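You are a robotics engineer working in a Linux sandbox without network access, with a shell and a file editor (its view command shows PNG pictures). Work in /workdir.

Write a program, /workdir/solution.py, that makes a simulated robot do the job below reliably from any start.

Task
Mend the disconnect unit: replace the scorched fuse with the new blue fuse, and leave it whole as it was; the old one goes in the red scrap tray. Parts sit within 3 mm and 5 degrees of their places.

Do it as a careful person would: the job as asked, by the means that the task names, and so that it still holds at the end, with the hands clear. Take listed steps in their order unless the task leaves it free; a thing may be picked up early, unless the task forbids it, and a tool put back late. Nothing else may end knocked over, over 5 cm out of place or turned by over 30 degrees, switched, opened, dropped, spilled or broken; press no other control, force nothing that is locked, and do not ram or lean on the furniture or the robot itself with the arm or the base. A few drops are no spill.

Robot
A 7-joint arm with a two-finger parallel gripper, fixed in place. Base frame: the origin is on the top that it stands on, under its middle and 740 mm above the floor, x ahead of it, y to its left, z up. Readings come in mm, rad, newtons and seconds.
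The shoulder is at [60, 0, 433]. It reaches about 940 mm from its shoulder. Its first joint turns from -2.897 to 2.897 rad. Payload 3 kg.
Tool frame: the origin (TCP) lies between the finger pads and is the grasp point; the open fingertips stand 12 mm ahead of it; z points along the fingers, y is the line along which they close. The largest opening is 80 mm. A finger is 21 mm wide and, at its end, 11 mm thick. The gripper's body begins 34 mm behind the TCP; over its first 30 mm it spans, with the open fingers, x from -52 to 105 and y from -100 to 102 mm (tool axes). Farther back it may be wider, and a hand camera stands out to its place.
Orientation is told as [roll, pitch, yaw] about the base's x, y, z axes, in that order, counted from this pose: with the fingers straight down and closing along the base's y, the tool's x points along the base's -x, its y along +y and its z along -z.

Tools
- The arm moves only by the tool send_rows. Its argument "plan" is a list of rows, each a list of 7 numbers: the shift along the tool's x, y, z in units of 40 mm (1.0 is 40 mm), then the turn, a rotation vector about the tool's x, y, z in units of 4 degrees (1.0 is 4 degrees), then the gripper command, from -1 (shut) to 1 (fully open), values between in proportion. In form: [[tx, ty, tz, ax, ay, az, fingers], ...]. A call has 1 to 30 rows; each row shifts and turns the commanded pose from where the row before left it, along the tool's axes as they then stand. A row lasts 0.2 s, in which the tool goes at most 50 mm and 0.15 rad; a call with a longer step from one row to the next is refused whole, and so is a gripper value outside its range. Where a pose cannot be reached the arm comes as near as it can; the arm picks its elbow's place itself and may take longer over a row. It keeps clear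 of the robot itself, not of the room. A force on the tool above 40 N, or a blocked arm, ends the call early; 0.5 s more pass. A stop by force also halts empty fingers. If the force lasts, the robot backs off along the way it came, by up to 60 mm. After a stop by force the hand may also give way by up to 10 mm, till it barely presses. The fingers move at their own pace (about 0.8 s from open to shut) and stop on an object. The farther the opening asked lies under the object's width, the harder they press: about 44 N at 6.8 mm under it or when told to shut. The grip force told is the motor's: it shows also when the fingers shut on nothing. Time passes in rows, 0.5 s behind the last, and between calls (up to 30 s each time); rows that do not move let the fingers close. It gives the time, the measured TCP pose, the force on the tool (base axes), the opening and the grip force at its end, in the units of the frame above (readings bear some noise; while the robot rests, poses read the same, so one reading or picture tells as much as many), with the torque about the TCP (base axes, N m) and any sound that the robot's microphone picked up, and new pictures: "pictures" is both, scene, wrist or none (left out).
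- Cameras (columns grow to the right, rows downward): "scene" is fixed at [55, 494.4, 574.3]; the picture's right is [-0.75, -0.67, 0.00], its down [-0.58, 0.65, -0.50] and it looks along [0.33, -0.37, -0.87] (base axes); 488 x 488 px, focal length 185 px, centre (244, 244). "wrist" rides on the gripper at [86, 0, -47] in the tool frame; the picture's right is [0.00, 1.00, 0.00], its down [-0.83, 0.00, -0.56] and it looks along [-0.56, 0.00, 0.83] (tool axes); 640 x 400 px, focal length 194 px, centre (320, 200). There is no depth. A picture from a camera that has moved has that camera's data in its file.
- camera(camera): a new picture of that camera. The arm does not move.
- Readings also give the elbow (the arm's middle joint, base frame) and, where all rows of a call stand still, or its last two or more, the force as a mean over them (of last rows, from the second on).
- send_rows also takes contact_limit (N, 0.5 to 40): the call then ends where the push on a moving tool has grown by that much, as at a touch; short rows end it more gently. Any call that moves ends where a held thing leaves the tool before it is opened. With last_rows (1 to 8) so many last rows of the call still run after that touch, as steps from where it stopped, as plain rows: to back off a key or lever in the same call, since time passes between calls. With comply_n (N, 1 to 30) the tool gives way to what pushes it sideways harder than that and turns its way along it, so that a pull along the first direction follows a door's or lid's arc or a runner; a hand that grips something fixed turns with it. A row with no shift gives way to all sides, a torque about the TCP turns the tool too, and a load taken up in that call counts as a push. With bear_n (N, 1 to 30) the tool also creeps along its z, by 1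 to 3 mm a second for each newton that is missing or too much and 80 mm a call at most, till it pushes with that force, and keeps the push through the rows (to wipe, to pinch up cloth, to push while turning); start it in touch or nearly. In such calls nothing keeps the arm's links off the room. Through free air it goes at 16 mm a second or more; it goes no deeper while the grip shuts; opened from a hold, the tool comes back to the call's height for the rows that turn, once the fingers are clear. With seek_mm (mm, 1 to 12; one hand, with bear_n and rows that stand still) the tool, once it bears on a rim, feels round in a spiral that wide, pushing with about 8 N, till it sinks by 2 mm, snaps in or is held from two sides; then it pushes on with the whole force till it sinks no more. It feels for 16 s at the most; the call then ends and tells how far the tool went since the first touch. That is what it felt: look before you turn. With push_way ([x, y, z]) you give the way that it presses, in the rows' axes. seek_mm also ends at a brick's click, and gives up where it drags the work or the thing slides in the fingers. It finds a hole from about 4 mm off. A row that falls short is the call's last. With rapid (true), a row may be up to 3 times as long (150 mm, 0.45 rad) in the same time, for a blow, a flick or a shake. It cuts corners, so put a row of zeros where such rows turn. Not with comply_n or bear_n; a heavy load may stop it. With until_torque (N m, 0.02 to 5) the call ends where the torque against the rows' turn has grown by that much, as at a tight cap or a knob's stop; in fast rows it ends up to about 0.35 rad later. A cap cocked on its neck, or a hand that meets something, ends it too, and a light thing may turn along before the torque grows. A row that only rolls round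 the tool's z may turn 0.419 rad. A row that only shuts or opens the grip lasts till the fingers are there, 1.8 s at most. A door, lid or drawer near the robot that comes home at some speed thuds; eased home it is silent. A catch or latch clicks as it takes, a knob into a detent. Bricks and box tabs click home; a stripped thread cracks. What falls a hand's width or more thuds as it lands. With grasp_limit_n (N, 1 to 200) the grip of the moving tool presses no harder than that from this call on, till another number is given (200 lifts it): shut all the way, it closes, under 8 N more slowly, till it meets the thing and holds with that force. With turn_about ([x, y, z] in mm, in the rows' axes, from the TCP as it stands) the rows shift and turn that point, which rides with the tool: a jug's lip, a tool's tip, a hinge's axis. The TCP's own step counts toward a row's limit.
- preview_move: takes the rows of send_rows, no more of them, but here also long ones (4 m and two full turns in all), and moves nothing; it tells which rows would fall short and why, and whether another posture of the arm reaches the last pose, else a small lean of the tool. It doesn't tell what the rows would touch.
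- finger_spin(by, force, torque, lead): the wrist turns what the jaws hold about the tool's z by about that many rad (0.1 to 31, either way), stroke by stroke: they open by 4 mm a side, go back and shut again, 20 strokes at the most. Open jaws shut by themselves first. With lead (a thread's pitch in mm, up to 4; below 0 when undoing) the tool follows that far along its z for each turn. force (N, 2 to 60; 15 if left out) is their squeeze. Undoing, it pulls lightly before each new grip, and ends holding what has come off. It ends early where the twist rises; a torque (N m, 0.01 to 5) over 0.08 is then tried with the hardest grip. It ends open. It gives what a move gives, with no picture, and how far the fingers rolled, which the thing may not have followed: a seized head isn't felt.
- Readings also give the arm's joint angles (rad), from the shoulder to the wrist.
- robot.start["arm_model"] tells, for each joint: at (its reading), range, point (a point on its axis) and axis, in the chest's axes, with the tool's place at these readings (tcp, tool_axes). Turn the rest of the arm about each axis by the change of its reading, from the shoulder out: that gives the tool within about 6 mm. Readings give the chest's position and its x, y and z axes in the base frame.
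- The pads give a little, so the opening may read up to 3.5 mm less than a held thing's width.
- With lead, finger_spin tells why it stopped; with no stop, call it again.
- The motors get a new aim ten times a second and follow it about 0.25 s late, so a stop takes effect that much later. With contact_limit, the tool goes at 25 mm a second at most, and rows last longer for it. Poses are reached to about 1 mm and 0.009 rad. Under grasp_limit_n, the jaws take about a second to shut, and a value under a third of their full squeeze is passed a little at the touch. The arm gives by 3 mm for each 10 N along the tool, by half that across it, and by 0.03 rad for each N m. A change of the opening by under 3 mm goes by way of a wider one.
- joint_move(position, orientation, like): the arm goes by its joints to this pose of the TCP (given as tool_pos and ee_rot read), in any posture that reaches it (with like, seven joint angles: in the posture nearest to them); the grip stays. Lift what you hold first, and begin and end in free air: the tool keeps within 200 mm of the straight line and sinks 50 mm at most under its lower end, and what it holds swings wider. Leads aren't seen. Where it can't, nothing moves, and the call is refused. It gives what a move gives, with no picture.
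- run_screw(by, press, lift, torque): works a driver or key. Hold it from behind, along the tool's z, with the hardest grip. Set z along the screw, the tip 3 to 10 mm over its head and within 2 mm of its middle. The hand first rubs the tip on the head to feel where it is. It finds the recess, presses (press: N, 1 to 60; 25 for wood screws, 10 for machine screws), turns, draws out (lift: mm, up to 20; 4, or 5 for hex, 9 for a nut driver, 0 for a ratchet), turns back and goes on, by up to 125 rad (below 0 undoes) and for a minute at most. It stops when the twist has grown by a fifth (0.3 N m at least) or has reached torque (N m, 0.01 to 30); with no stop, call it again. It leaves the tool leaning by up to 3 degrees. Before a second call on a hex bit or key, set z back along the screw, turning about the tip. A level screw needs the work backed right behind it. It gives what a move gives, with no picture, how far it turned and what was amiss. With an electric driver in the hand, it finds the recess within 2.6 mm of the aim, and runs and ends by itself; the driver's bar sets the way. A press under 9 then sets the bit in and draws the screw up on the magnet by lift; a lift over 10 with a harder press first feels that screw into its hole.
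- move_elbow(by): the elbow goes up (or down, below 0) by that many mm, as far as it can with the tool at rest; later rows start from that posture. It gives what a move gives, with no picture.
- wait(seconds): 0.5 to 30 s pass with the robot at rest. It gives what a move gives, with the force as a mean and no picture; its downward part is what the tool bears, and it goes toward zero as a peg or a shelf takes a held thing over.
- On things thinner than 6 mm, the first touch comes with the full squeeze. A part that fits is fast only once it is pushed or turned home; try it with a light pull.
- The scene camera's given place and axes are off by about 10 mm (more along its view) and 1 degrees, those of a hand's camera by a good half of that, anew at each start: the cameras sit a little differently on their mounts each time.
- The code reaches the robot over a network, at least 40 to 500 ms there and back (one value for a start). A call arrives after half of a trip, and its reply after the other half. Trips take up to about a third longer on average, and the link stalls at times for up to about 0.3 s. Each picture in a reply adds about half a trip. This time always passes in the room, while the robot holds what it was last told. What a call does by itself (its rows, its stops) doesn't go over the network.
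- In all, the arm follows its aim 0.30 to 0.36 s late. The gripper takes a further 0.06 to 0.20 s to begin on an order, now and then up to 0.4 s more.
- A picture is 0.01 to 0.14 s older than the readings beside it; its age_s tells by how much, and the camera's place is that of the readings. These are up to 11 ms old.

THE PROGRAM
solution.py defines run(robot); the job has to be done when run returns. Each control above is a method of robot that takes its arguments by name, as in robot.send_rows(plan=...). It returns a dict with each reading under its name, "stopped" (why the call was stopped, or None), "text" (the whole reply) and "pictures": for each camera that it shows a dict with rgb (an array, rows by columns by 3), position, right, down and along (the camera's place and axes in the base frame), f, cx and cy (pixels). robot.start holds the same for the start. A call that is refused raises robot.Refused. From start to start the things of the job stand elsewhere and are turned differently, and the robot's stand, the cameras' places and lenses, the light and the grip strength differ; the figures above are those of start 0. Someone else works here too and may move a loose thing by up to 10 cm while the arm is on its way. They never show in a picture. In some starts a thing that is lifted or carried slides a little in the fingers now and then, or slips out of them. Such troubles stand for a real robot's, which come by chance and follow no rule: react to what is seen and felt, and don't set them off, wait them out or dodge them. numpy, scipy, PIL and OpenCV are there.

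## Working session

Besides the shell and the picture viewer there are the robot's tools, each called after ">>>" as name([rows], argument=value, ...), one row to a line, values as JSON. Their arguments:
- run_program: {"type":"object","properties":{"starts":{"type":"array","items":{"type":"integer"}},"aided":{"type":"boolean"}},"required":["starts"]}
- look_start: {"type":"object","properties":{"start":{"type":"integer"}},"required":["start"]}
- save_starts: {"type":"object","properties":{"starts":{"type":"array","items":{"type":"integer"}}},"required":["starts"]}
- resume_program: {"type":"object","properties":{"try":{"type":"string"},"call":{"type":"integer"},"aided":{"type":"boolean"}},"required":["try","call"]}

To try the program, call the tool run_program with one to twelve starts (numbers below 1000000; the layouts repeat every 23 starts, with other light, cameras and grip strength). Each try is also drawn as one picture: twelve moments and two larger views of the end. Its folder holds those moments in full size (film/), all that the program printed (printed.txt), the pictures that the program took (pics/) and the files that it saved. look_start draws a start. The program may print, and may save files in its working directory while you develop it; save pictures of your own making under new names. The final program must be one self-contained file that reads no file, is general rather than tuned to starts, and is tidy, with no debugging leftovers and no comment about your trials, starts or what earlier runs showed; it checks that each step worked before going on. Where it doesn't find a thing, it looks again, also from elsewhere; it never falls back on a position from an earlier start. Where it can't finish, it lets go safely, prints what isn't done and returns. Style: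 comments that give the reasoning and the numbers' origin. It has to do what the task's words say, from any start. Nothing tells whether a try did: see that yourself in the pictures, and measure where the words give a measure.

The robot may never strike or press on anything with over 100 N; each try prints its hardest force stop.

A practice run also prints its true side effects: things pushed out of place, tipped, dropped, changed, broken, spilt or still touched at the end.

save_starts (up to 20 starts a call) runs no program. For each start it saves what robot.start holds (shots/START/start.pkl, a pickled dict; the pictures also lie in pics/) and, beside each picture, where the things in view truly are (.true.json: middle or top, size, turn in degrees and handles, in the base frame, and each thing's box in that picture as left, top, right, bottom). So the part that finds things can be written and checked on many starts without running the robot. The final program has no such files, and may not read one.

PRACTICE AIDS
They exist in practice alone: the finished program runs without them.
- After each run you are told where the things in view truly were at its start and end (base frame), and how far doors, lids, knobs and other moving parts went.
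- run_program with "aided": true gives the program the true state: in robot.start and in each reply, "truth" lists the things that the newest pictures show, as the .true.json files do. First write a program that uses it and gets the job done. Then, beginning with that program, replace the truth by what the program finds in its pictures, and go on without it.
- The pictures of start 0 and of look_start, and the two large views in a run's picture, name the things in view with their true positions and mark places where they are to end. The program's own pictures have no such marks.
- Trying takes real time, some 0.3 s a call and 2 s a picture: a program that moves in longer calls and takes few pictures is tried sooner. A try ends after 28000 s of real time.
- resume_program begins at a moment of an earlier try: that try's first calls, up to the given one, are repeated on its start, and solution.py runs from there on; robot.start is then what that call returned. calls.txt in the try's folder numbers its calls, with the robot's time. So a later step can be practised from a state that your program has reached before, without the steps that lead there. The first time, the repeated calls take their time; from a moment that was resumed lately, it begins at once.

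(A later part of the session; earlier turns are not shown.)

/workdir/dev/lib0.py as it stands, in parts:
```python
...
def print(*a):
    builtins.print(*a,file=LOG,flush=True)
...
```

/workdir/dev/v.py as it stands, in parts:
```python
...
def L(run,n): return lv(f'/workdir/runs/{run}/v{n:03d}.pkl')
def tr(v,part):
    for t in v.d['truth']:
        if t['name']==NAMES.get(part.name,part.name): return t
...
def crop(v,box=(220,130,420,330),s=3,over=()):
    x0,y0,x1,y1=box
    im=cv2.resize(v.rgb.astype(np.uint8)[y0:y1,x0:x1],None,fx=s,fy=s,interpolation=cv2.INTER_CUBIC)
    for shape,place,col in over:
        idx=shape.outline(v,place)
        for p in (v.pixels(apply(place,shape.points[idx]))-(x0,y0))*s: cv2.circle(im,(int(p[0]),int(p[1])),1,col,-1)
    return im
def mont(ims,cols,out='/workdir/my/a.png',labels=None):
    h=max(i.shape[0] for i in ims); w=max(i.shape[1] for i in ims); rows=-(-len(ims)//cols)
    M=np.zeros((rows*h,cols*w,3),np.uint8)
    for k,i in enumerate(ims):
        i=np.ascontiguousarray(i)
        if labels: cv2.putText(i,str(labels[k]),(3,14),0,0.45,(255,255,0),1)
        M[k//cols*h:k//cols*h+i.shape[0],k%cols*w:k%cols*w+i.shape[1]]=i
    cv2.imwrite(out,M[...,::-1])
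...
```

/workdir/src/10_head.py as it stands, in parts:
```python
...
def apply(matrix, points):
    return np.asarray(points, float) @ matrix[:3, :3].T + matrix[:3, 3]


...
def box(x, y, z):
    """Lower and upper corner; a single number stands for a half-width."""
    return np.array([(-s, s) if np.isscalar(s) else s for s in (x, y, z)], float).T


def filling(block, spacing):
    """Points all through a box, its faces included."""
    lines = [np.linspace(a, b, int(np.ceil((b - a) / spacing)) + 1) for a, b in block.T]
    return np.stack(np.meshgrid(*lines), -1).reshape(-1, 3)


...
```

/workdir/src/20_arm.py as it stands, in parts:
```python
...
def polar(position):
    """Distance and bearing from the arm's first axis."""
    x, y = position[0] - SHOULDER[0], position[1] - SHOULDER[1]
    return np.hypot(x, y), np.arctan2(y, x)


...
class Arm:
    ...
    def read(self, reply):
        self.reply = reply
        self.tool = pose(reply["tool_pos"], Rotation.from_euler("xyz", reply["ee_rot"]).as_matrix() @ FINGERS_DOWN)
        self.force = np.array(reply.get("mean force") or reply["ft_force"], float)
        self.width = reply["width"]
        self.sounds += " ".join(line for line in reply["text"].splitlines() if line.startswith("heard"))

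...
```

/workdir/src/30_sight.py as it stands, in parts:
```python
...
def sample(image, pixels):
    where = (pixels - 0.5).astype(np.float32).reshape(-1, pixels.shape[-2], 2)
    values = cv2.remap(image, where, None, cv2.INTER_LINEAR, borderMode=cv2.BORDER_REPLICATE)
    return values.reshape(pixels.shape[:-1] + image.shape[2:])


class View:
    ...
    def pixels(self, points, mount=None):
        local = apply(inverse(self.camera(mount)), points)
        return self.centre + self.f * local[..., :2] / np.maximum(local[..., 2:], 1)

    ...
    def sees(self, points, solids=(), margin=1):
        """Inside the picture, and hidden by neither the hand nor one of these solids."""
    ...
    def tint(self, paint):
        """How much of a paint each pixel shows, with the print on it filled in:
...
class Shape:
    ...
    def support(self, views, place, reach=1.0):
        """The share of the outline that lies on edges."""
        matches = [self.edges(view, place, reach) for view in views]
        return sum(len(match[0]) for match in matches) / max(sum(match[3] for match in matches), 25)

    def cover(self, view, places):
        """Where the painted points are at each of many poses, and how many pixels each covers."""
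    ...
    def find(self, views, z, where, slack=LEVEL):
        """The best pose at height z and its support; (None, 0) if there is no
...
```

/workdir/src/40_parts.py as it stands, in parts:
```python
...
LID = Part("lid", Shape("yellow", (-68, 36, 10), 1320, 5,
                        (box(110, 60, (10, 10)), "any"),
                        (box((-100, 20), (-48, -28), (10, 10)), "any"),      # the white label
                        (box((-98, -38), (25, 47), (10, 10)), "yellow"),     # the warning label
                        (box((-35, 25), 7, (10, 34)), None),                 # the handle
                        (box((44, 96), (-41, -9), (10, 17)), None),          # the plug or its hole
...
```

```bash
cd /workdir && cat dev/wrap.py dev/inject.py dev/v.py dev/stat.py dev/benches.py dev/sub.py dev/sights.py dev/restore.py; ls runs; ls runs/024* | head -50
```

```text
# ===== development wrapper =====
import pickle as _pk, traceback as _tb, time as _tm
_LOG=open('log.txt','w'); _TRUTH={}; _ST=dict(n=0,calls=0,ind=0,job=None,t=0)
np.set_printoptions(precision=2,suppress=True,linewidth=220)
def _log(*a): print('%6.1f c%-3d'%(_ST['t'],_ST['calls']),' '*_ST['ind'],*a,file=_LOG,flush=True)
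_NAMES={'lid':'grey lid','service plug':'orange service plug','scrap tray':'red scrap tray'}
def _d(a,b):
    d=inverse(a)@b; return np.r_[d[:3,3],Rotation.from_matrix(d[:3,:3]).as_rotvec(degrees=True)].round(1)
def _err(part,place):
    t=_TRUTH.get(_NAMES.get(part.name,part.name))
    if t is None or place is None: return ''
    mid=apply(place,part.middle); e=(np.array(t['centre'])-mid)@place[:3,:3]
    return f"truth-est {e.round(1)} yaw {((t['yaw']-np.degrees(heading(place))+90)%180-90):.1f}"+(f" tilt {t['tilt']} vs {np.degrees(lean_of(place)):.0f}" if t['tilt'] or lean_of(place)>0.02 else '')
def _intool(j):
    t=_TRUTH.get(_NAMES.get(j.held.name,j.held.name))
    return t and (apply(inverse(j.arm.tool),t['centre']).round(1),t['tilt'])
_read=Arm.read
def _r(self,reply):
    _read(self,reply); _ST['t']=reply['time']
    if reply is not self.robot.start: _ST['calls']+=1
    if reply.get('pictures') and 'truth' in reply: _TRUTH.clear(); _TRUTH.update({t['name']:t for t in reply['truth']})
    ex=[l for l in reply['text'].splitlines() if l.startswith('heard') or 'out of reach' in l]
    if reply['stopped'] or ex: _log('!',reply['stopped'] and reply['stopped'][:110],ex,'F',self.force,'w',self.width,'z',self.position[2])
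Arm.read=_r
_view=Arm.view
def _v(self):
    v=_view(self); j=_ST['job']
    if _ST.get('seen')==_ST['calls']: return v
    _ST['n']+=1; _ST['seen']=_ST['calls']
    pic=dict(self.reply['pictures']['wrist']); 
    _pk.dump(dict(pic=pic,tool=self.tool,width=self.width,truth=list(_TRUTH.values()),mount=self.mount,held=j.held and j.held.name,in_hand=j.in_hand,unit=j.bench and j.bench.unit,
      places=j.bench and {p.name:m for p,m in j.bench.places.items()}),open('v%03d.pkl'%_ST['n'],'wb'))
    _log('view',_ST['n'],'q5 %.2f'%self.reply['joint angles'][4],'miss',_d(self.aim.matrix,self.tool)); return v
Arm.view=_v
def _trace(cls,name,after=None):
    f=getattr(cls,name)
    def g(self,*a,**k):
        _log(name,*[x.name for x in a if isinstance(x,Part)]); _ST['ind']+=2
        try:
            pre=getattr(self,'in_hand',None); pre=None if pre is None else pre.copy(); r=f(self,*a,**k)
            if after: _log('->',*after(self,r,pre,*a))
            return r
        except (Mishap,Trouble) as e: _log('EXC',repr(e)); raise
        finally: _ST['ind']-=2
    setattr(cls,name,g)
def _pl(j): return [f"\n            {p.name} {_d(j.bench.unit,m)[[0,1,2,5]]} {_err(p,m)}" for p,m in j.bench.places.items() if p not in j.bench.seated] if j.bench else []
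_trace(Job,'calibrate',lambda j,r,pre:[r,j.arm.mount[:3],np.degrees(j.arm.mount[3:]),j.bench and _err(LID,j.bench.places[LID])]+_pl(j))
_trace(Job,'survey',lambda j,r,pre,*a:_pl(j))
_trace(Job,'sight',lambda j,r,pre,p:[r,r and _d(j.bench.unit,j.bench.places[p]),_err(p,j.bench.places.get(p))])
_trace(Job,'check_hold',lambda j,r,pre:[r,'hold',_d(j.held.usual_hold,j.in_hand),_err(j.held,j.arm.tool@j.in_hand),'w',j.arm.width,'T',_intool(j)])
_trace(Job,'press',lambda j,r,pre,aim,*a:[r,'short',(j.arm.position-aim.position).round(1),'F',j.arm.force])
_trace(Job,'set_down',lambda j,r,pre,aim:[r is not None,_d(j.bench.unit,aim.matrix@pose(axes=FINGERS_DOWN)),'lean %.0f'%np.degrees(np.linalg.norm(aim.tilt)),r is not None and 'left at %.0f'%np.degrees(lean_of(r))])
_trace(Job,'locate',lambda j,r,pre,p,spot,side:['at',apply(inverse(j.bench.unit),spot).round(),p in j.bench.places and _d(j.bench.unit,j.bench.places[p]),_err(p,j.bench.places.get(p))])
_trace(Job,'approach',lambda j,r,pre,p:['cost %.0f'%r.cost,'w',width_of(r),'spare',r.spare,'roll',r.roll,'tool in part',_d(j.bench.places[p],r.tool@pose(axes=FINGERS_DOWN))])
for _n in 'take','park','scrap','seat','release','withdraw': _trace(Job,_n)
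_ig=Shape.is_gone
def _g(self,view,place,reach,solids):
    m=self.edges(view,place,reach); r=_ig(self,view,place,reach,solids); _log('gone' if r else 'there',len(m[0]),'of',m[3]); return r
Shape.is_gone=_g
_ff=Shape.find_fallen
def _f(self,*a):
    r=_ff(self,*a); _log('find_fallen support %.2f'%r[1]); return r
Shape.find_fallen=_f
_init=Job.__init__
def _i(self,robot): _ST['job']=self; _init(self,robot)
Job.__init__=_i
_run=run
def run(robot):
    t=_tm.time(); c=_tm.process_time()
    try: _run(robot)
    except Exception: _log(_tb.format_exc()); raise
    _log('end; real %.0f cpu %.0f'%(_tm.time()-t,_tm.process_time()-c))

# ===== injected drops =====
_take=Job.take; _INJ=dict(rng=None,n=0)
def _t(self,part):
    if _INJ['rng'] is None:
        _INJ['rng']=np.random.default_rng(int(abs(self.arm.robot.start['tool_pos'][0])*10+abs(self.arm.robot.start['ft_force'][0])*1000)+SALT); _INJ['done']=set()
    rng=_INJ['rng']; was=part in self.bench.seated; key=(part,was)
    _take(self,part)
    if key in _INJ['done'] or not (was or _ST.get('put')=='seat'): return
    _INJ['done'].add(key)
    if rng.random()>CHANCE.get(part.name,0): return
    arm=self.arm; way=rng.uniform(0,6.28); a=arm.aim
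    off=np.r_[rng.normal(0,SPREAD*(0.3 if part is LID else 1),2),0]
    tilt=turn(UP*way)@(rng.uniform(0,0.1 if part is LID else TILT),0,0)
    goal=Aim(a.position+off+UP*rng.uniform(-5,15),a.yaw+rng.normal(0,0.05 if part is LID else 0.15),tilt)
    for k in range(20):
        if self.room(goal)>-4 and self.bench.room(goal,60)>6 and goal.back(45).reachable(): break
        goal=goal.shifted(UP*2)._replace(tilt=goal.tilt*0.8)
    _log('INJECT',part.name,off,np.degrees(goal.tilt),goal.position[2]); self.move(goal,pace=20,settle=1)
    w=arm.width; arm.opening=w+14; arm.follow([],settle=5); arm.move(arm.aim.back(45).eased(),pace=20); arm.opening=0; arm.follow([],settle=4); self.move(settle=1)
Job.take=_t
_shift=Job.shift
def _s(self,part,put,done): _ST['put']='seat' if done.__name__=='is_seated' else 'x'; return _shift(self,part,put,done)
Job.shift=_s
# helpers for v###.pkl views of dev runs
import pickle,glob,sys,os,numpy as np,cv2
exec(''.join(open(f).read() for f in sorted(glob.glob('/workdir/src/[1-8]*.py'))))
np.set_printoptions(precision=2,suppress=True,linewidth=200)
class A: pass
PARTS={p.name:p for p in (LID,PLUG,TRAY,NEW_FUSE,OLD_FUSE)+SPARES}
NAMES={'lid':'grey lid','service plug':'orange service plug','scrap tray':'red scrap tray'}
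def lv(path):
    d=pickle.load(open(path,'rb')); a=A(); a.tool,a.width,a.mount=d['tool'],d['width'],d['mount']
    v=View(a,d['pic']); v.d=d; v.path=path; return v
def L(run,n): return lv(f'/workdir/runs/{run}/v{n:03d}.pkl')
def tr(v,part):
    for t in v.d['truth']:
        if t['name']==NAMES.get(part.name,part.name): return t
def dd(a,b):
    d=inverse(a)@b; return np.r_[d[:3,3],Rotation.from_matrix(d[:3,:3]).as_rotvec(degrees=True)].round(1)
def crop(v,box=(220,130,420,330),s=3,over=()):
    x0,y0,x1,y1=box
    im=cv2.resize(v.rgb.astype(np.uint8)[y0:y1,x0:x1],None,fx=s,fy=s,interpolation=cv2.INTER_CUBIC)
    for shape,place,col in over:
        idx=shape.outline(v,place)
        for p in (v.pixels(apply(place,shape.points[idx]))-(x0,y0))*s: cv2.circle(im,(int(p[0]),int(p[1])),1,col,-1)
    return im
def mont(ims,cols,out='/workdir/my/a.png',labels=None):
    h=max(i.shape[0] for i in ims); w=max(i.shape[1] for i in ims); rows=-(-len(ims)//cols)
    M=np.zeros((rows*h,cols*w,3),np.uint8)
    for k,i in enumerate(ims):
        i=np.ascontiguousarray(i)
        if labels: cv2.putText(i,str(labels[k]),(3,14),0,0.45,(255,255,0),1)
        M[k//cols*h:k//cols*h+i.shape[0],k%cols*w:k%cols*w+i.shape[1]]=i
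    cv2.imwrite(out,M[...,::-1])
def wire(im,v,place,blocks,box_,s,col):
    for b in blocks:
        c=corners(b); px=(v.pixels(apply(place,c))-np.array(box_[:2]))*s
        for i in range(8):
            for j in range(i):
                if (c[i]!=c[j]).sum()==1: cv2.line(im,tuple(px[i].round().astype(int).tolist()),tuple(px[j].round().astype(int).tolist()),col,1)
# compact digest of dev logs: stat.py RUNPREFIX
import sys,glob,re
for run in sorted(glob.glob(f'/workdir/runs/{sys.argv[1]}_*'),key=lambda r:int(r.split('start')[-1])):
    out=[]; cur="-"; T=[]
    def flush():
        if len(T)>1:
            xs=[t[0] for t in T]; zs=[t[1] for t in T]
            if max(xs)-min(xs)>1.9 or max(zs)-min(zs)>1.9: out.append(f'slide {cur}: '+' '.join(f'({x:.0f},{z:.0f},{t})' for x,z,t in T))
        T.clear()
    for l in open(run+'/log.txt'):
        m=re.search(r'c\d+ +take (.*)',l)
        if m: flush(); cur=m.group(1)
        m=re.search(r"T \(array\(\[ *(\S+), +(\S+), +(\S+) *\]\), (\d+)",l)
        if m: T.append((float(m.group(1)),float(m.group(3)),int(m.group(4))))
        if 'left the tool' in l: out.append(f'DROP {cur} at '+l[:12]+l[l.rindex('w '):].strip())
        elif 'passed its limit' in l or 'out of reach' in l: out.append('STOP '+l[:12]+cur)
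        elif 'EXC' in l and (not out or l.split('EXC')[1].strip()[:60] not in out[-1]): out.append(l[:12]+l.split('EXC')[1].strip()[:60])
        elif 'INJECT' in l or 'blocked' in l or ('left at' in l and 'lean 0 ' not in l and 'lean 1 ' not in l) or 'find_fallen' in l or '-> at' in l or ('-> cost' in l and 'cost 0 ' not in l and 'cost 1 ' not in l and 'cost 2 ' not in l and 'cost 3 ' not in l): out.append(l[:12]+re.sub(' +',' ',l[12:].strip())[:150])
        elif '-> False' in l: out.append(l[:12]+cur+l.split('->')[1].rstrip()[:70])
    flush(); print(run[-11:],l.strip()[:50]); [print('    ',o) for o in out]
exec(open('/workdir/dev/v.py').read())
def latest(s):
    return [r for r in sorted(glob.glob(f'/workdir/runs/*_start{s}')) if os.path.exists(r+'/v007.pkl') and '013'<=r.split('/')[-1]<'018'][-1].split('/')[-1]
def bench_of(run):
    n=next(k for k in range(1,30) if L(run,k).d['unit'] is not None)
    v7=L(run,n); views=[L(run,k) for k in (n-5,n-4,n-3)]
    for v in views: v.arm.mount=v7.arm.mount
    b=Bench(v7.d['unit']); b.places={PARTS[k]:m for k,m in v7.d['places'].items()}
    if PLUG not in b.places: b.places[PLUG]=b.unit@PLUG.seat
    b.chart(views); return b,views
def sub(path, old, new):
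    path='/workdir/'+path; s=open(path).read(); assert s.count(old)==1,(path,old,s.count(old)); open(path,'w').write(s.replace(old,new))
# offline: re-run logged sightings and hold checks of the fuses: sights.py RUNPREFIX...
exec(open('/workdir/dev/v.py').read())
import re
res={}
for pre in sys.argv[1:]:
  for run in sorted(glob.glob(f'/workdir/runs/{pre}*')):
    lines=open(run+'/log.txt').read().splitlines(); name=run.split('/')[-1]
    for i,l in enumerate(lines[:-3]):
        m=re.search(r'c\d+ +(sight|check_hold) ?(.*)',l)
        if not m: continue
        prev=[int(x) for k in lines[:i+2] for x in re.findall(r'view (\d+)',k)]
        v=L(name,prev[-1]); part=PARTS.get(m.group(2) or v.d['held'])
        if part not in (NEW_FUSE,OLD_FUSE): continue
        T=tr(v,part)
        if not T or T['tilt']>3: continue
        if m.group(1)=='sight':
            z=round(T['centre'][2]-15)
            P,s=part.shape.find([v],z,within(50,T['centre']))
        else:
            if v.d['in_hand'] is None or angle_between(v.d['in_hand'],part.usual_hold)>0.06: continue
            fits=[part.shape.fit([v],v.tool@v.d['in_hand']@flat(z=-k),SLID,(6,3,2)) for k in (0,4,8,12)]
            s,P=max(((part.shape.support([v],P,1.5),P) for P in fits),key=lambda x:x[0])
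        if P is None: print(name,prev[-1],part.name,'none'); continue
        e=(np.array(T['centre'])-apply(P,part.middle))@P[:3,:3]; y=(T['yaw']-np.degrees(heading(P))+90)%180-90
        res.setdefault((m.group(1),part.name),[]).append([s,*e,y])
for k,r in res.items():
    r=np.array(r); print(k,len(r),'merit min/med',r[:,0].min().round(2),np.median(r[:,0]).round(2),'mean',r[:,1:].mean(0),'sd',r[:,1:].std(0),'max',np.abs(r[:,1:]).max(0))

# ===== restore a job's state from an earlier dev run =====
def restore(robot,runname,n):
    import pickle
    job=Job(robot); load=lambda k:pickle.load(open(f'/workdir/runs/{runname}/v{k:03d}.pkl','rb'))
    d=load(n); job.arm.mount=d['mount']; P={p.name:p for p in (LID,PLUG,TRAY,NEW_FUSE,OLD_FUSE)+SPARES}
    b=job.bench=Bench(d['unit']); first=next(k for k in range(1,30) if load(k)['unit'] is not None); views=[]
    for k in (first-5,first-4,first-3):
        e=load(k); v=View(job.arm,e['pic']); v.tool,v.width=e['tool'],e['width']; views.append(v)
    b.places.update({P[k]:m for k,m in load(first)['places'].items()}); b.chart(views)
    b.places={P[k]:m for k,m in d['places'].items()}
    b.seated={p for p in b.places if p.seat is not None and apart(b.places[p],b.unit@p.seat)<0.01}
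    return job
002_start1
004_start17
005_start17
006_start17
007_start17
008_start17
009_start17
010_start17
011_start0
011_start1
011_start10
011_start11
011_start2
011_start3
011_start4
011_start5
011_start6
011_start7
011_start8
011_start9
012_start12
012_start13
012_start14
012_start15
012_start16
012_start17
012_start18
012_start19
012_start20
012_start21
012_start22
013_start0
014_start1
014_start2
014_start3
014_start4
014_start5
014_start6
014_start7
014_start8
015_start10
015_start11
015_start12
015_start13
015_start14
015_start15
015_start16
015_start17
015_start18
015_start19
015_start20
015_start9
016_start1
016_start11
016_start17
016_start18
016_start3
016_start4
016_start6
016_start9
017_start0
017_start10
017_start2
017_start5
017_start7
017_start8
018_start8
019_start4
020_start4
021_start4
022_start8
023_start1
023_start10
023_start13
023_start21
023_start22
023_start5
024_start23
024_start24
024_start25
024_start26
024_start27
024_start28
024_start29
024_start30
024_start31
024_start32
024_start33
024_start34
025_start28
026_start24
027_start28
runs/024_start23:
calls.txt
film
film.png
log.txt
pics
printed.txt
solution.py
v001.pkl
v002.pkl
v003.pkl
v004.pkl
v005.pkl
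v006.pkl
v007.pkl
v008.pkl
v009.pkl
v010.pkl
v011.pkl
v012.pkl
v013.pkl
v014.pkl
v015.pkl
v016.pkl
v017.pkl
v018.pkl
v019.pkl
v020.pkl
v021.pkl
v022.pkl
v023.pkl
v024.pkl
v025.pkl
v026.pkl
v027.pkl
v028.pkl

runs/024_start24:
calls.txt
film
film.png
log.txt
pics
printed.txt
solution.py
v001.pkl
v002.pkl
v003.pkl
v004.pkl
v005.pkl
```

```bash
cd /workdir && cat > /tmp/t1.py <<'E'
exec(open('/workdir/dev/v.py').read())
import re
seen={}
for r in sorted(glob.glob('/workdir/runs/0[12]*')):
    s=int(r.split('start')[-1])
    if os.path.exists(r+'/v002.pkl') and r.split('/')[-1][:3] in('013','014','015','016','017','023','024'): seen[s]=r.split('/')[-1]
for s,run in sorted(seen.items()):
    v=L(run,2)
    rgb=v.rgb.reshape(-1,3)
    lid=tr(v,LID)
    med=np.median(v.rgb[:250].reshape(-1,3),0)
    fin=v.rgb[330:398,250:390].reshape(-1,3)
    out=[s,med,np.log(med/med[1])[[0,2]],'hand',np.median(fin,0),np.log(fin.mean(0)/fin.mean(0)[1])[[0,2]]]
    print(*out)
mont([L(seen[s],2).rgb.astype(np.uint8)[::2,::2] for s in sorted(seen)][:36],6,labels=sorted(seen))
E
OMP_NUM_THREADS=1 python /tmp/t1.py
```

```text
0 [150. 136. 121.] [ 0.1  -0.12] hand [144. 135. 129.] [ 0.08 -0.06]
1 [138. 121. 102.] [ 0.13 -0.17] hand [137. 119. 107.] [ 0.13 -0.11]
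2 [168. 157. 137.] [ 0.07 -0.14] hand [174. 164. 150.] [ 0.05 -0.09]
3 [145. 140. 123.] [ 0.04 -0.13] hand [158. 154. 144.] [ 0.03 -0.07]
4 [161. 151. 129.] [ 0.06 -0.16] hand [151. 144. 131.] [ 0.06 -0.11]
5 [120. 111. 103.] [ 0.08 -0.07] hand [160. 151. 146.] [ 0.06 -0.04]
6 [152. 138. 122.] [ 0.1  -0.12] hand [166.5 156.  150. ] [ 0.09 -0.06]
7 [148. 135. 113.] [ 0.09 -0.18] hand [166. 152. 135.] [ 0.09 -0.12]
8 [144. 140. 124.] [ 0.03 -0.12] hand [131. 129. 123.] [ 0.03 -0.05]
9 [163. 152. 138.] [ 0.07 -0.1 ] hand [165. 156. 152.] [ 0.07 -0.05]
10 [153. 138. 117.] [ 0.1  -0.17] hand [168. 154. 139.] [ 0.09 -0.1 ]
11 [149. 135. 114.] [ 0.1  -0.17] hand [138. 125. 112.] [ 0.1  -0.11]
12 [145. 139. 120.] [ 0.04 -0.15] hand [157. 154. 141.] [ 0.04 -0.09]
13 [163. 154. 134.] [ 0.06 -0.14] hand [149. 142. 131.] [ 0.06 -0.08]
14 [136. 127. 110.] [ 0.07 -0.14] hand [135.  129.  120.5] [ 0.07 -0.07]
15 [143. 139. 126.] [ 0.03 -0.1 ] hand [150. 148. 140.] [ 0.02 -0.06]
16 [142. 133. 114.] [ 0.07 -0.15] hand [132. 128. 125.] [ 0.05 -0.06]
17 [130. 118. 108.] [ 0.1  -0.09] hand [109. 103. 101.] [ 0.05 -0.03]
18 [124. 115. 104.] [ 0.08 -0.1 ] hand [114. 108. 105.] [ 0.07 -0.04]
19 [104. 101.  92.] [ 0.03 -0.09] hand [110. 105.  97.] [ 0.04 -0.07]
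20 [144. 133. 115.] [ 0.08 -0.15] hand [162. 151. 140.] [ 0.07 -0.07]
21 [159. 153. 132.] [ 0.04 -0.15] hand [152. 148. 133.] [ 0.03 -0.1 ]
22 [133. 126. 113.] [ 0.05 -0.11] hand [134. 129. 120.] [ 0.05 -0.08]
23 [130. 129. 121.] [ 0.01 -0.06] hand [152. 152. 149.] [-0.   -0.02]
24 [112. 104.  95.] [ 0.07 -0.09] hand [133. 127. 123.] [ 0.05 -0.04]
25 [130. 120.  99.] [ 0.08 -0.19] hand [173. 162. 141.] [ 0.06 -0.14]
26 [134. 141. 139.] [-0.05 -0.01] hand [136. 139. 134.] [-0.07 -0.03]
27 [156. 141. 117.] [ 0.1  -0.19] hand [144. 130. 115.] [ 0.11 -0.12]
28 [138. 126. 109.] [ 0.09 -0.14] hand [170. 157. 144.] [ 0.09 -0.09]
29 [167. 159. 147.] [ 0.05 -0.08] hand [164. 158. 154.] [ 0.05 -0.04]
30 [130. 125. 110.] [ 0.04 -0.13] hand [143. 141. 134.] [ 0.03 -0.06]
31 [127. 119. 105.] [ 0.07 -0.13] hand [122. 115. 106.] [ 0.07 -0.1 ]
32 [132. 123. 109.] [ 0.07 -0.12] hand [131. 120. 111.] [ 0.07 -0.07]
33 [125. 116.  96.] [ 0.07 -0.19] hand [145. 137. 121.] [ 0.06 -0.12]
34 [164. 154. 135.] [ 0.06 -0.13] hand [162. 154. 143.] [ 0.07 -0.07]
```

View /workdir/my/a.png

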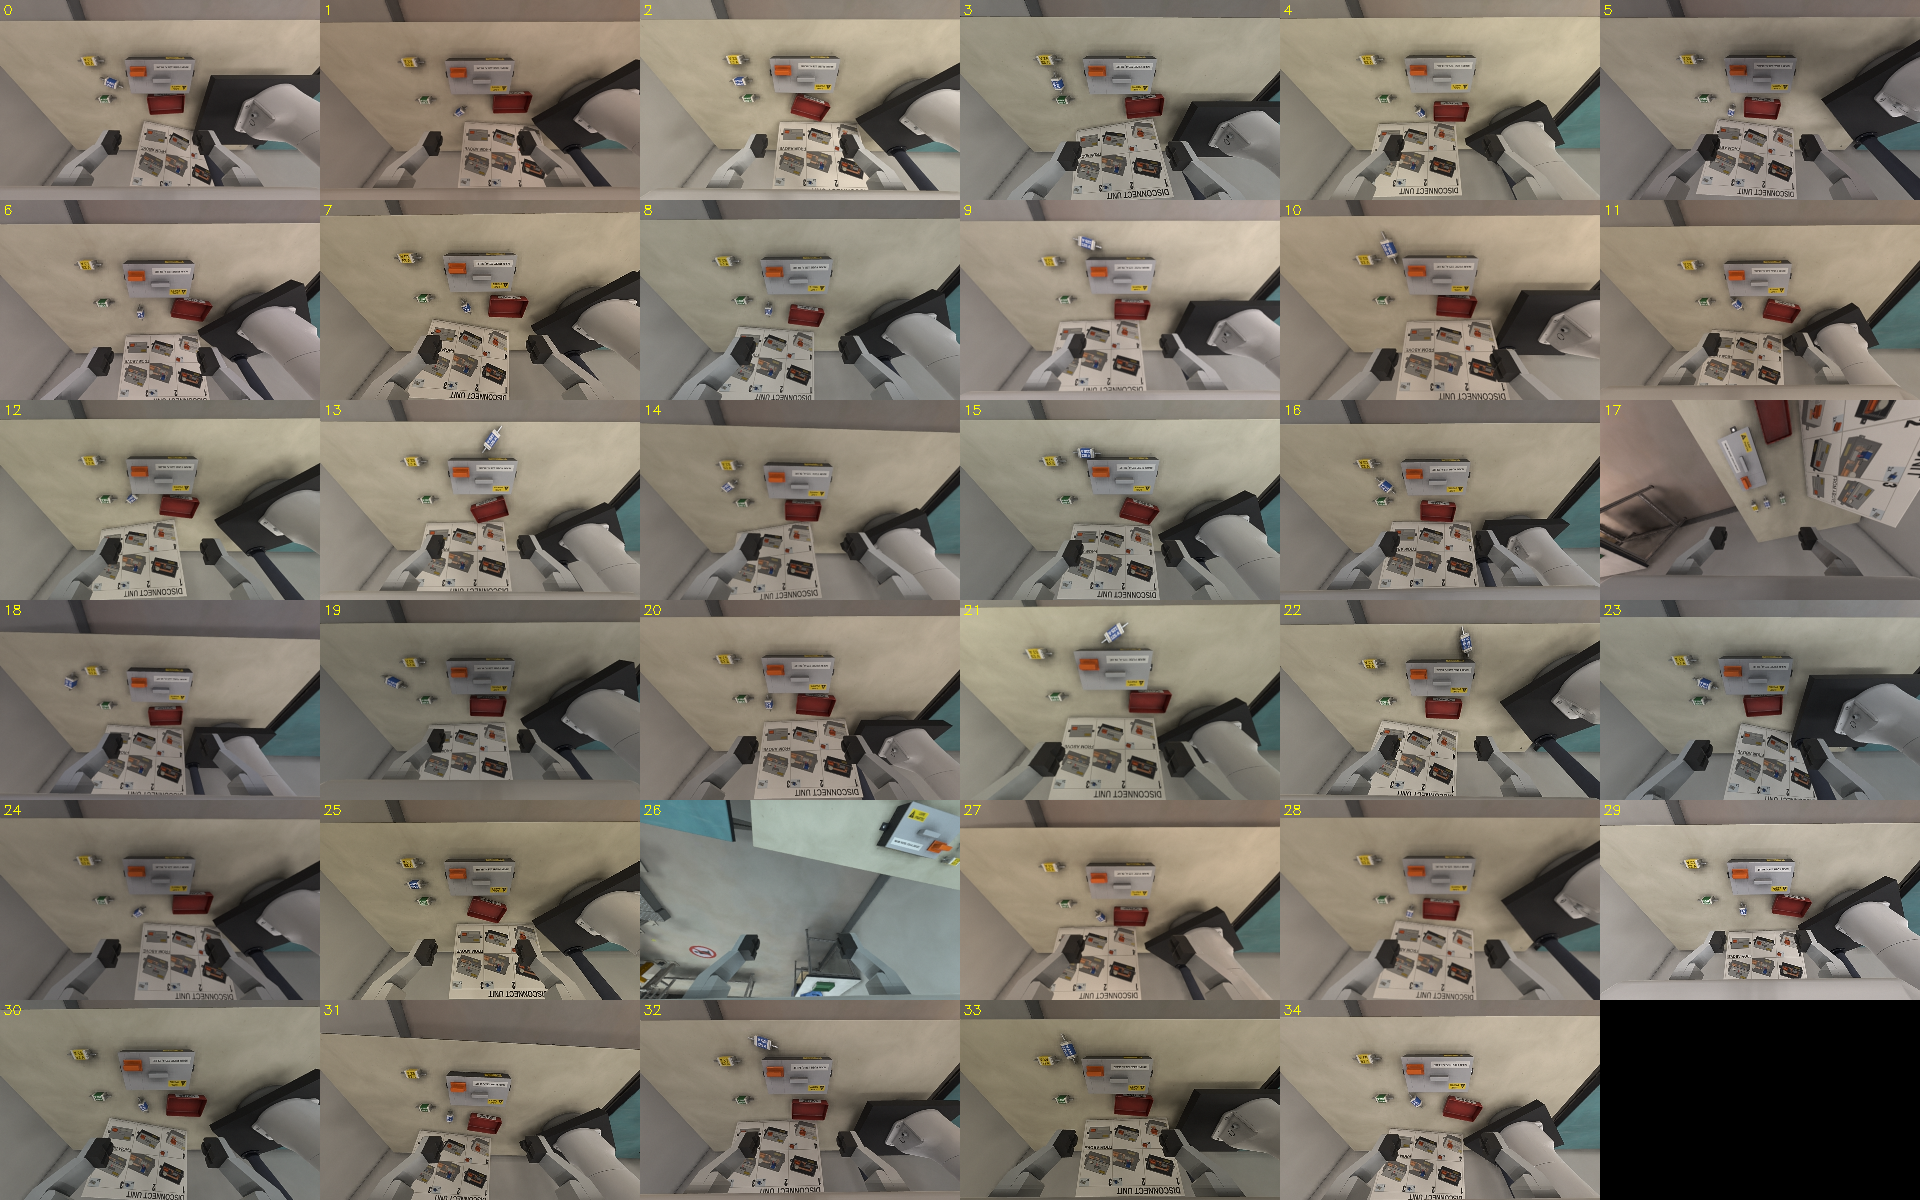

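```bash
cd /workdir && cat > /tmp/t2.py <<'E'
exec(open('/workdir/dev/v.py').read())
ims=[];lab=[]
for run,n in (('024_start26',1),('024_start26',2),('024_start23',1),('024_start28',1),('024_start25',1),('024_start27',1)):
    v=L(run,n)
    P,m=LID.shape.find([v],44,lambda p:200<polar(p)[0]<850,(10,10,10,.02,.02,.1))
    if P is None: print(run,n,None); continue
    c=v.pixels(apply(P,[(-68,36,10)]))[0].astype(int)
    b=(max(c[0]-35,0),max(c[1]-25,0),max(c[0]-35,0)+70,max(c[1]-25,0)+50)
    pts,pix=LID.shape.cover(v,P[None])
    t=sample(v.tint('yellow'),v.pixels(pts))
    print(run,n,'merit %.2f support %.2f'%(m,LID.shape.support([v],P)),np.sort(t[0]).round(2),v.rgb[c[1]-3:c[1]+4,c[0]-3:c[0]+4].reshape(-1,3).max(0))
    im=crop(v,b,5)
    for p in (v.pixels(pts[0])-b[:2])*5: cv2.circle(im,(int(p[0]),int(p[1])),2,(255,0,0),-1)
    ims.append(im); lab.append(run[-2:])
mont(ims,3,labels=lab)
E
OMP_NUM_THREADS=1 python /tmp/t2.py; cat runs/024_start26/log.txt | head -40
```

```text
024_start26 1 merit 0.60 support 0.93 [0.02 0.02 0.03 0.03 0.06 0.06 0.09 0.09 0.1  0.1  0.11 0.11 0.11 0.11 0.13 0.13 0.13 0.13 0.13 0.13 0.14 0.14 0.19 0.19 0.29 0.29 0.31 0.31 0.31 0.31] [183. 181.  83.]
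024_start26 2 merit 0.91 support 0.96 [0.   0.   0.01 0.01 0.02 0.02 0.16 0.16 0.17 0.17 0.18 0.18 0.18 0.18 0.22 0.22 0.22 0.22 0.25 0.25 0.25 0.25 0.27 0.27 0.28 0.28 0.31 0.31 0.31 0.31] [197. 194.  56.]
024_start23 1 merit 0.96 support 0.96 [0.11 0.11 0.13 0.13 0.14 0.14 0.15 0.15 0.15 0.15 0.17 0.17 0.18 0.18 0.18 0.18 0.18 0.18 0.2  0.2  0.2  0.2  0.21 0.21 0.3  0.3  0.33 0.33 0.36 0.36] [172. 155.  70.]
024_start28 1 merit 0.94 support 0.95 [0.08 0.08 0.11 0.11 0.14 0.14 0.15 0.15 0.15 0.15 0.16 0.16 0.16 0.16 0.18 0.18 0.18 0.18 0.18 0.18 0.19 0.19 0.23 0.23 0.3  0.3  0.32 0.32 0.33 0.33] [201. 169.  56.]
024_start25 1 merit 0.95 support 0.95 [0.16 0.16 0.17 0.17 0.17 0.17 0.18 0.18 0.2  0.2  0.21 0.21 0.21 0.21 0.22 0.22 0.23 0.23 0.24 0.24 0.25 0.25 0.26 0.26 0.33 0.33 0.37 0.37 0.42 0.42] [195. 179. 125.]
024_start27 1 merit 0.78 support 0.78 [0.09 0.09 0.12 0.12 0.13 0.13 0.14 0.14 0.15 0.15 0.2  0.2  0.2  0.2  0.21 0.21 0.23 0.23 0.25 0.25 0.27 0.27 0.28 0.28 0.3  0.3  0.32 0.32 0.33 0.33] [211. 174.  82.]
   6.7 c2    calibrate
   6.7 c2      view 1 q5 -0.06 miss [ 0.  -0.5  0.1 -0.2 -0.1 -0.1]
   6.7 c2      -> False [0. 0. 0.] [0. 0. 0.] None
  11.4 c3    calibrate
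  11.4 c3      view 2 q5 -0.26 miss [ 0.3 -0.  -0.8 -0.   0.3  0.1]
  18.8 c4      view 3 q5 0.03 miss [ 0.6 -0.2 -0.2  0.1 -0.2  0.1]
  18.8 c4      -> False [-1.3  -0.88 -3.32] [0.82 0.28 0.34] None
  25.5 c5    calibrate
  25.5 c5      view 4 q5 0.13 miss [-1.1 -0.3 -0.2  0.   0.   0.1]
  25.5 c5      -> False [0. 0. 0.] [0. 0. 0.] None
  33.4 c6    calibrate
  33.4 c6      view 5 q5 -0.46 miss [-0.4 -0.5  1.9  0.1  0.   0.2]
  33.4 c6      -> False [0. 0. 0.] [0. 0. 0.] None
  39.7 c7    calibrate
  39.7 c7      view 6 q5 0.14 miss [-0.6 -0.5  0.6  0.2  0.1  0.4]
  39.7 c7      -> False [0. 0. 0.] [0. 0. 0.] None
  50.3 c9    calibrate
  50.3 c9      view 7 q5 -0.64 miss [-0.  -3.8  0.   0.   0.   0.5]
  50.3 c9      -> False [0. 0. 0.] [0. 0. 0.] None
  50.3 c9    withdraw
  51.6 c10   end; real 47 cpu 7
```

View /workdir/my/a.png

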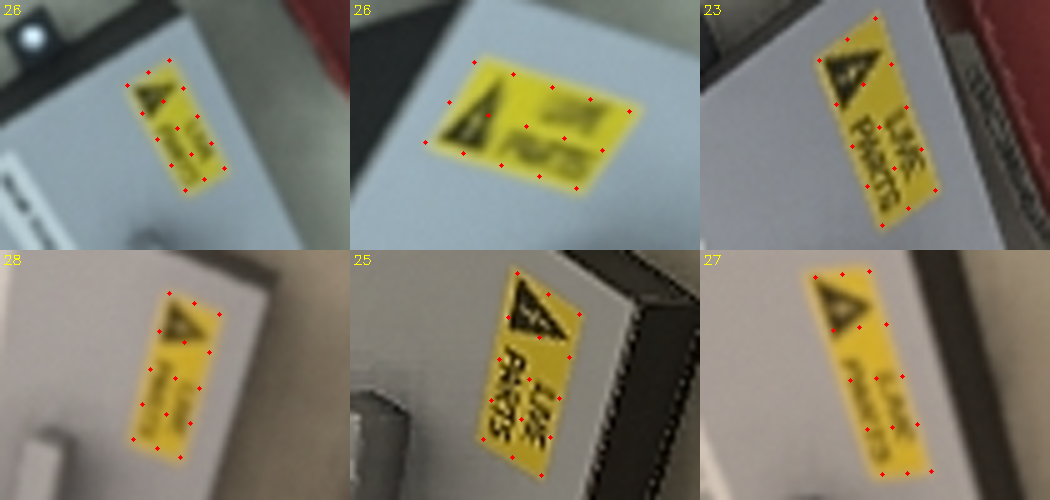

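```bash
cd /workdir && cat > /tmp/t3.py <<'E'
exec(open('/workdir/dev/v.py').read())
seen={}
for r in sorted(glob.glob('/workdir/runs/0[12]*')):
    s=int(r.split('start')[-1])
    if os.path.exists(r+'/v008.pkl') and r.split('/')[-1][:3] in('013','014','015','016','017','023','024'): seen[s]=r.split('/')[-1]
R=[]
for s,run in sorted(seen.items()):
    n=next(k for k in range(1,30) if L(run,k).d['unit'] is not None); u=L(run,n)
    out=[];tab=[]
    for k in range(n-6,n):
        v=L(run,k); v.arm.mount=u.arm.mount
        pts=apply(u.d['unit']@LID.seat,filling(box(100,50,(10,10)),8))
        c=sample(v.rgb,v.pixels(pts))[v.sees(pts)]
        out.append(np.median(np.log(c/c[:,1:2]),0)[[0,2]])
        pts=apply(u.d['unit'],filling(box((-100,300),(-140,-90),(0,0)),10))
        c=sample(v.rgb,v.pixels(pts))[v.sees(pts)]+1
        tab.append(np.median(np.log(c/c[:,1:2]),0)[[0,2]])
    out=np.array(out);tab=np.array(tab); R.append(np.r_[out[0],np.nanmean(tab,0)])
    print(s,'lid first',out[0],'mean',out.mean(0),'sd',out.std(0).round(3),'table-lid',np.nanmean(tab,0)-out[0])
R=np.array(R); print(R.mean(0),R.std(0),(R[:,2:]-R[:,:2]).std(0))
E
OMP_NUM_THREADS=1 python /tmp/t3.py 2>&1 | grep -v Warn
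```

```text
  out.append(np.median(np.log(c/c[:,1:2]),0)[[0,2]])
  return _methods._mean(a, axis=axis, dtype=dtype,
  ret = um.true_divide(
0 lid first [ 0.06 -0.01] mean [ 0.07 -0.02] sd [0. 0.] table-lid [ 0.03 -0.12]
1 lid first [ 0.1  -0.04] mean [ 0.1  -0.04] sd [0. 0.] table-lid [ 0.03 -0.12]
2 lid first [ 0.04 -0.04] mean [ 0.04 -0.04] sd [0. 0.] table-lid [ 0.03 -0.12]
3 lid first [ 0. -0.] mean [ 0. -0.] sd [0. 0.] table-lid [ 0.03 -0.12]
4 lid first [ 0.03 -0.05] mean [ 0.03 -0.05] sd [0. 0.] table-lid [ 0.04 -0.12]
5 lid first [0.03 0.02] mean [0.04 0.01] sd [0. 0.] table-lid [ 0.04 -0.13]
6 lid first [0.06 0.  ] mean [0.06 0.  ] sd [0. 0.] table-lid [ 0.03 -0.12]
7 lid first [ 0.06 -0.06] mean [ 0.06 -0.06] sd [0. 0.] table-lid [ 0.03 -0.12]
8 lid first [-0.    0.01] mean [-0.    0.01] sd [0. 0.] table-lid [ 0.03 -0.12]
9 lid first [0.04 0.  ] mean [0.04 0.  ] sd [0. 0.] table-lid [ 0.03 -0.11]
10 lid first [ 0.07 -0.05] mean [ 0.07 -0.05] sd [0. 0.] table-lid [ 0.03 -0.12]
11 lid first [ 0.07 -0.03] mean [ 0.07 -0.03] sd [0. 0.] table-lid [ 0.03 -0.13]
12 lid first [ 0.01 -0.04] mean [ 0.01 -0.04] sd [0. 0.] table-lid [ 0.03 -0.12]
13 lid first [ 0.02 -0.02] mean [ 0.02 -0.01] sd [0. 0.] table-lid [ 0.03 -0.12]
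14 lid first [ 0.03 -0.02] mean [ 0.03 -0.01] sd [0. 0.] table-lid [ 0.03 -0.12]
15 lid first [-0.02  0.01] mean [-0.01  0.01] sd [0. 0.] table-lid [ 0.04 -0.12]
16 lid first [ 0.04 -0.02] mean [ 0.04 -0.03] sd [0. 0.] table-lid [ 0.03 -0.12]
17 lid first [0.03 0.01] mean [0.04 0.01] sd [0. 0.] table-lid [ 0.03 -0.13]
18 lid first [0.04 0.01] mean [0.04 0.01] sd [0. 0.] table-lid [ 0.03 -0.12]
19 lid first [0.   0.01] mean [0. 0.] sd [0. 0.] table-lid [ 0.04 -0.13]
20 lid first [ 0.04 -0.01] mean [ 0.05 -0.02] sd [0. 0.] table-lid [ 0.03 -0.12]
21 lid first [ 0.   -0.03] mean [ 0.   -0.03] sd [0. 0.] table-lid [ 0.03 -0.13]
22 lid first [ 0.02 -0.02] mean [ 0.02 -0.02] sd [0. 0.] table-lid [ 0.03 -0.13]
23 lid first [-0.02  0.04] mean [-0.02  0.03] sd [0. 0.] table-lid [ 0.03 -0.12]
24 lid first [0.03 0.01] mean [0.03 0.01] sd [0. 0.] table-lid [ 0.03 -0.13]
25 lid first [ 0.03 -0.08] mean [ 0.04 -0.08] sd [0. 0.] table-lid [ 0.04 -0.13]
27 lid first [ 0.07 -0.06] mean [ 0.07 -0.06] sd [0. 0.] table-lid [ 0.03 -0.13]
28 lid first [ 0.05 -0.03] mean [ 0.06 -0.04] sd [0. 0.] table-lid [ 0.03 -0.13]
29 lid first [0.01 0.03] mean [0.01 0.02] sd [0. 0.] table-lid [ 0.03 -0.12]
30 lid first [ 0. -0.] mean [ 0.01 -0.01] sd [0. 0.] table-lid [ 0.03 -0.13]
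31 lid first [ 0.04 -0.02] mean [ 0.04 -0.02] sd [0. 0.] table-lid [ 0.03 -0.13]
32 lid first [0.04 0.  ] mean [ 0.04 -0.  ] sd [0. 0.] table-lid [ 0.04 -0.13]
33 lid first [ 0.04 -0.07] mean [ 0.04 -0.07] sd [0. 0.] table-lid [ 0.03 -0.12]
34 lid first [ 0.03 -0.01] mean [ 0.04 -0.01] sd [0. 0.] table-lid [ 0.03 -0.12]
[ 0.03 -0.02  0.06 -0.14] [0.03 0.03 0.03 0.03] [0.   0.01]
```

```bash
cd /workdir && grep -n "seat\|press\|check_hold\|-> \|EXC\|!" runs/024_start30/log.txt | tail -42 | cut -c1-220; grep -h -A1 "press" runs/02[34]*/log.txt | grep -v "press\|--" | grep -c .; grep -h "short" runs/01[5-7]*/log.txt runs/02[34]*/log.txt | grep False | cut -c1-150
```

```text
65: 165.7 c48         -> True [ 63.9 161.2   0.    0.    0.  -67.3] truth-est [0.8 0.2 0. ] yaw -0.7
68: 169.1 c49       -> cost 1 w 26.0 spare 18 roll 0 tool in part [-0.  0. 22.  0.  0.  0.]
69: 179.9 c53     check_hold
71: 179.9 c53       -> True hold [ 1.5  0.  -1.1  0.   0.3 -0. ] truth-est [-0.3  0.1  0.1] yaw -0.4 w 25.7 T (array([-1.3,  0.1,  8. ]), 0)
72: 179.9 c53   seat
73: 186.4 c55     check_hold
75: 186.4 c55       -> True hold [ 1.5  0.  -1.1  0.   0.3 -0. ] truth-est [0.7 0.4 0.4] yaw 0.4 w 25.7 T (array([-2.3,  0.4,  7.7]), 0)
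76: 188.8 c56     press
77: 191.2 c57       ! stopped in row 8: the force on the tool changed by as much as was asked; the commanded pose now lies on the ro [] F [-0.2 -0.3 -1.6] w 25.7 z 47.2
78: 207.0 c67       ! None ['heard: snap'] F [-3.98 -0.13  4.13] w 25.7 z 38.9
79: 207.0 c67       -> True short [-0.5 -0.1 -0.2] F [-3.98 -0.13  4.13]
87: 219.6 c72         -> True [-216.   -27.9    0.     0.     0.   -89.8] truth-est [-0.5  0.4  0. ] yaw -0.2
90: 223.5 c73       -> cost 2 w 14.0 spare 18 roll 0 tool in part [-5.  0. 26.  0.  0.  0.]
91: 233.8 c77     check_hold
93: 233.8 c77       -> True hold [ 5.1 -0.  -0.4  0.  -0.1 -0. ] truth-est [ 0.4  0.2 -0.6] yaw 0.1 w 13.7 T (array([-5.4,  0.2, 10. ]), 0)
94: 233.8 c77   seat
95: 240.4 c79     check_hold
97: 240.4 c79       -> True hold [ 5.1 -0.  -0.4  0.  -0.1 -0. ] truth-est [ 0.3  0.4 -0.1] yaw -0.1 w 13.7 T (array([-5.3,  0.4,  9.5]), 0)
98: 242.8 c80     press
99: 245.4 c81       ! stopped in row 9: the force on the tool changed by as much as was asked; the commanded pose now lies on the ro [] F [-1.2 -1.5 -0.3] w 13.7 z 71.9
100: 258.1 c89       ! None ['heard: snap'] F [-7.04 -3.21 17.56] w 13.9 z 70.9
101: 258.1 c89       -> True short [-0.6  0.2  0.5] F [-7.04 -3.21 17.56]
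109: 268.8 c94         -> True [204.3  31.2   0.    0.    0.   -0.1] truth-est [0.1 0.7 0. ] yaw 0.1
112: 271.9 c95       -> cost 0 w 14.0 spare 18 roll 0 tool in part [ 0. -0. 38.  0.  0.  0.]
113: 282.6 c99     check_hold
115: 282.6 c99       -> True hold [ 1.8 -0.  -0.8 -0.   0.   0. ] truth-est [0.4 0.2 0.5] yaw 0.4 w 13.8 T (array([-2.2,  0.2, 15.3]), 0)
116: 282.6 c99   seat
117: 287.5 c101    check_hold
119: 287.5 c101      -> True hold [ 1.8 -0.  -0.8 -0.   0.   0. ] truth-est [0.5 0.7 0.9] yaw -0.0 tilt 1 vs 0 w 13.8 T (array([-2.3,  0.7, 14.9]), 1)
120: 289.9 c102    press
121: 292.6 c103      ! stopped in row 10: the force on the tool changed by as much as was asked; the commanded pose now lies on the r [] F [-1.  -0.2 -0.3] w 13.8 z 86.2
122: 303.7 c110      -> False short [ 0.6 -0.   6.9] F [-9.78 -4.16 18.54]
123: 305.9 c111    check_hold
125: 305.9 c111      -> True hold [ 1.8 -0.  -0.7 -0.   0.   0. ] truth-est [ 0.2 -0.1  0.5] yaw 0.0 tilt 1 vs 0 w 13.8 T (array([-2. , -0.1, 15.2]), 1)
126: 308.4 c112    press
127: 310.6 c113      ! stopped in row 8: the force on the tool changed by as much as was asked; the commanded pose now lies on the ro [] F [-0.5 -0.5  0.4] w 13.8 z 92.0
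128: 328.0 c124      -> False short [-0.3 -0.9  7.2] F [-9.84 -6.87 15.56]
129: 330.2 c125    check_hold
131: 330.2 c125      -> True hold [ 1.8 -0.  -0.8 -0.   0.   0. ] truth-est [1.2 0.  0.4] yaw 0.0 w 13.8 T (array([-3. ,  0. , 15.4]), 0)
132: 332.6 c126    press
133: 336.6 c127      ! stopped in row 14: the force on the tool changed by as much as was asked; the commanded pose now lies on the r ['heard: snap'] F [-0.1  0.  -0.8] w 13.8 z 78.5
134: 338.0 c128      -> True short [ 0.2  0.8 -0.3] F [ 0.73  2.13 -2.74]
46
 349.5 c114      -> False short [1.7 1.9 5.4] F [-1.05 -1.03 17.03]
 303.7 c110      -> False short [ 0.6 -0.   6.9] F [-9.78 -4.16 18.54]
 328.0 c124      -> False short [-0.3 -0.9  7.2] F [-9.84 -6.87 15.56]
```

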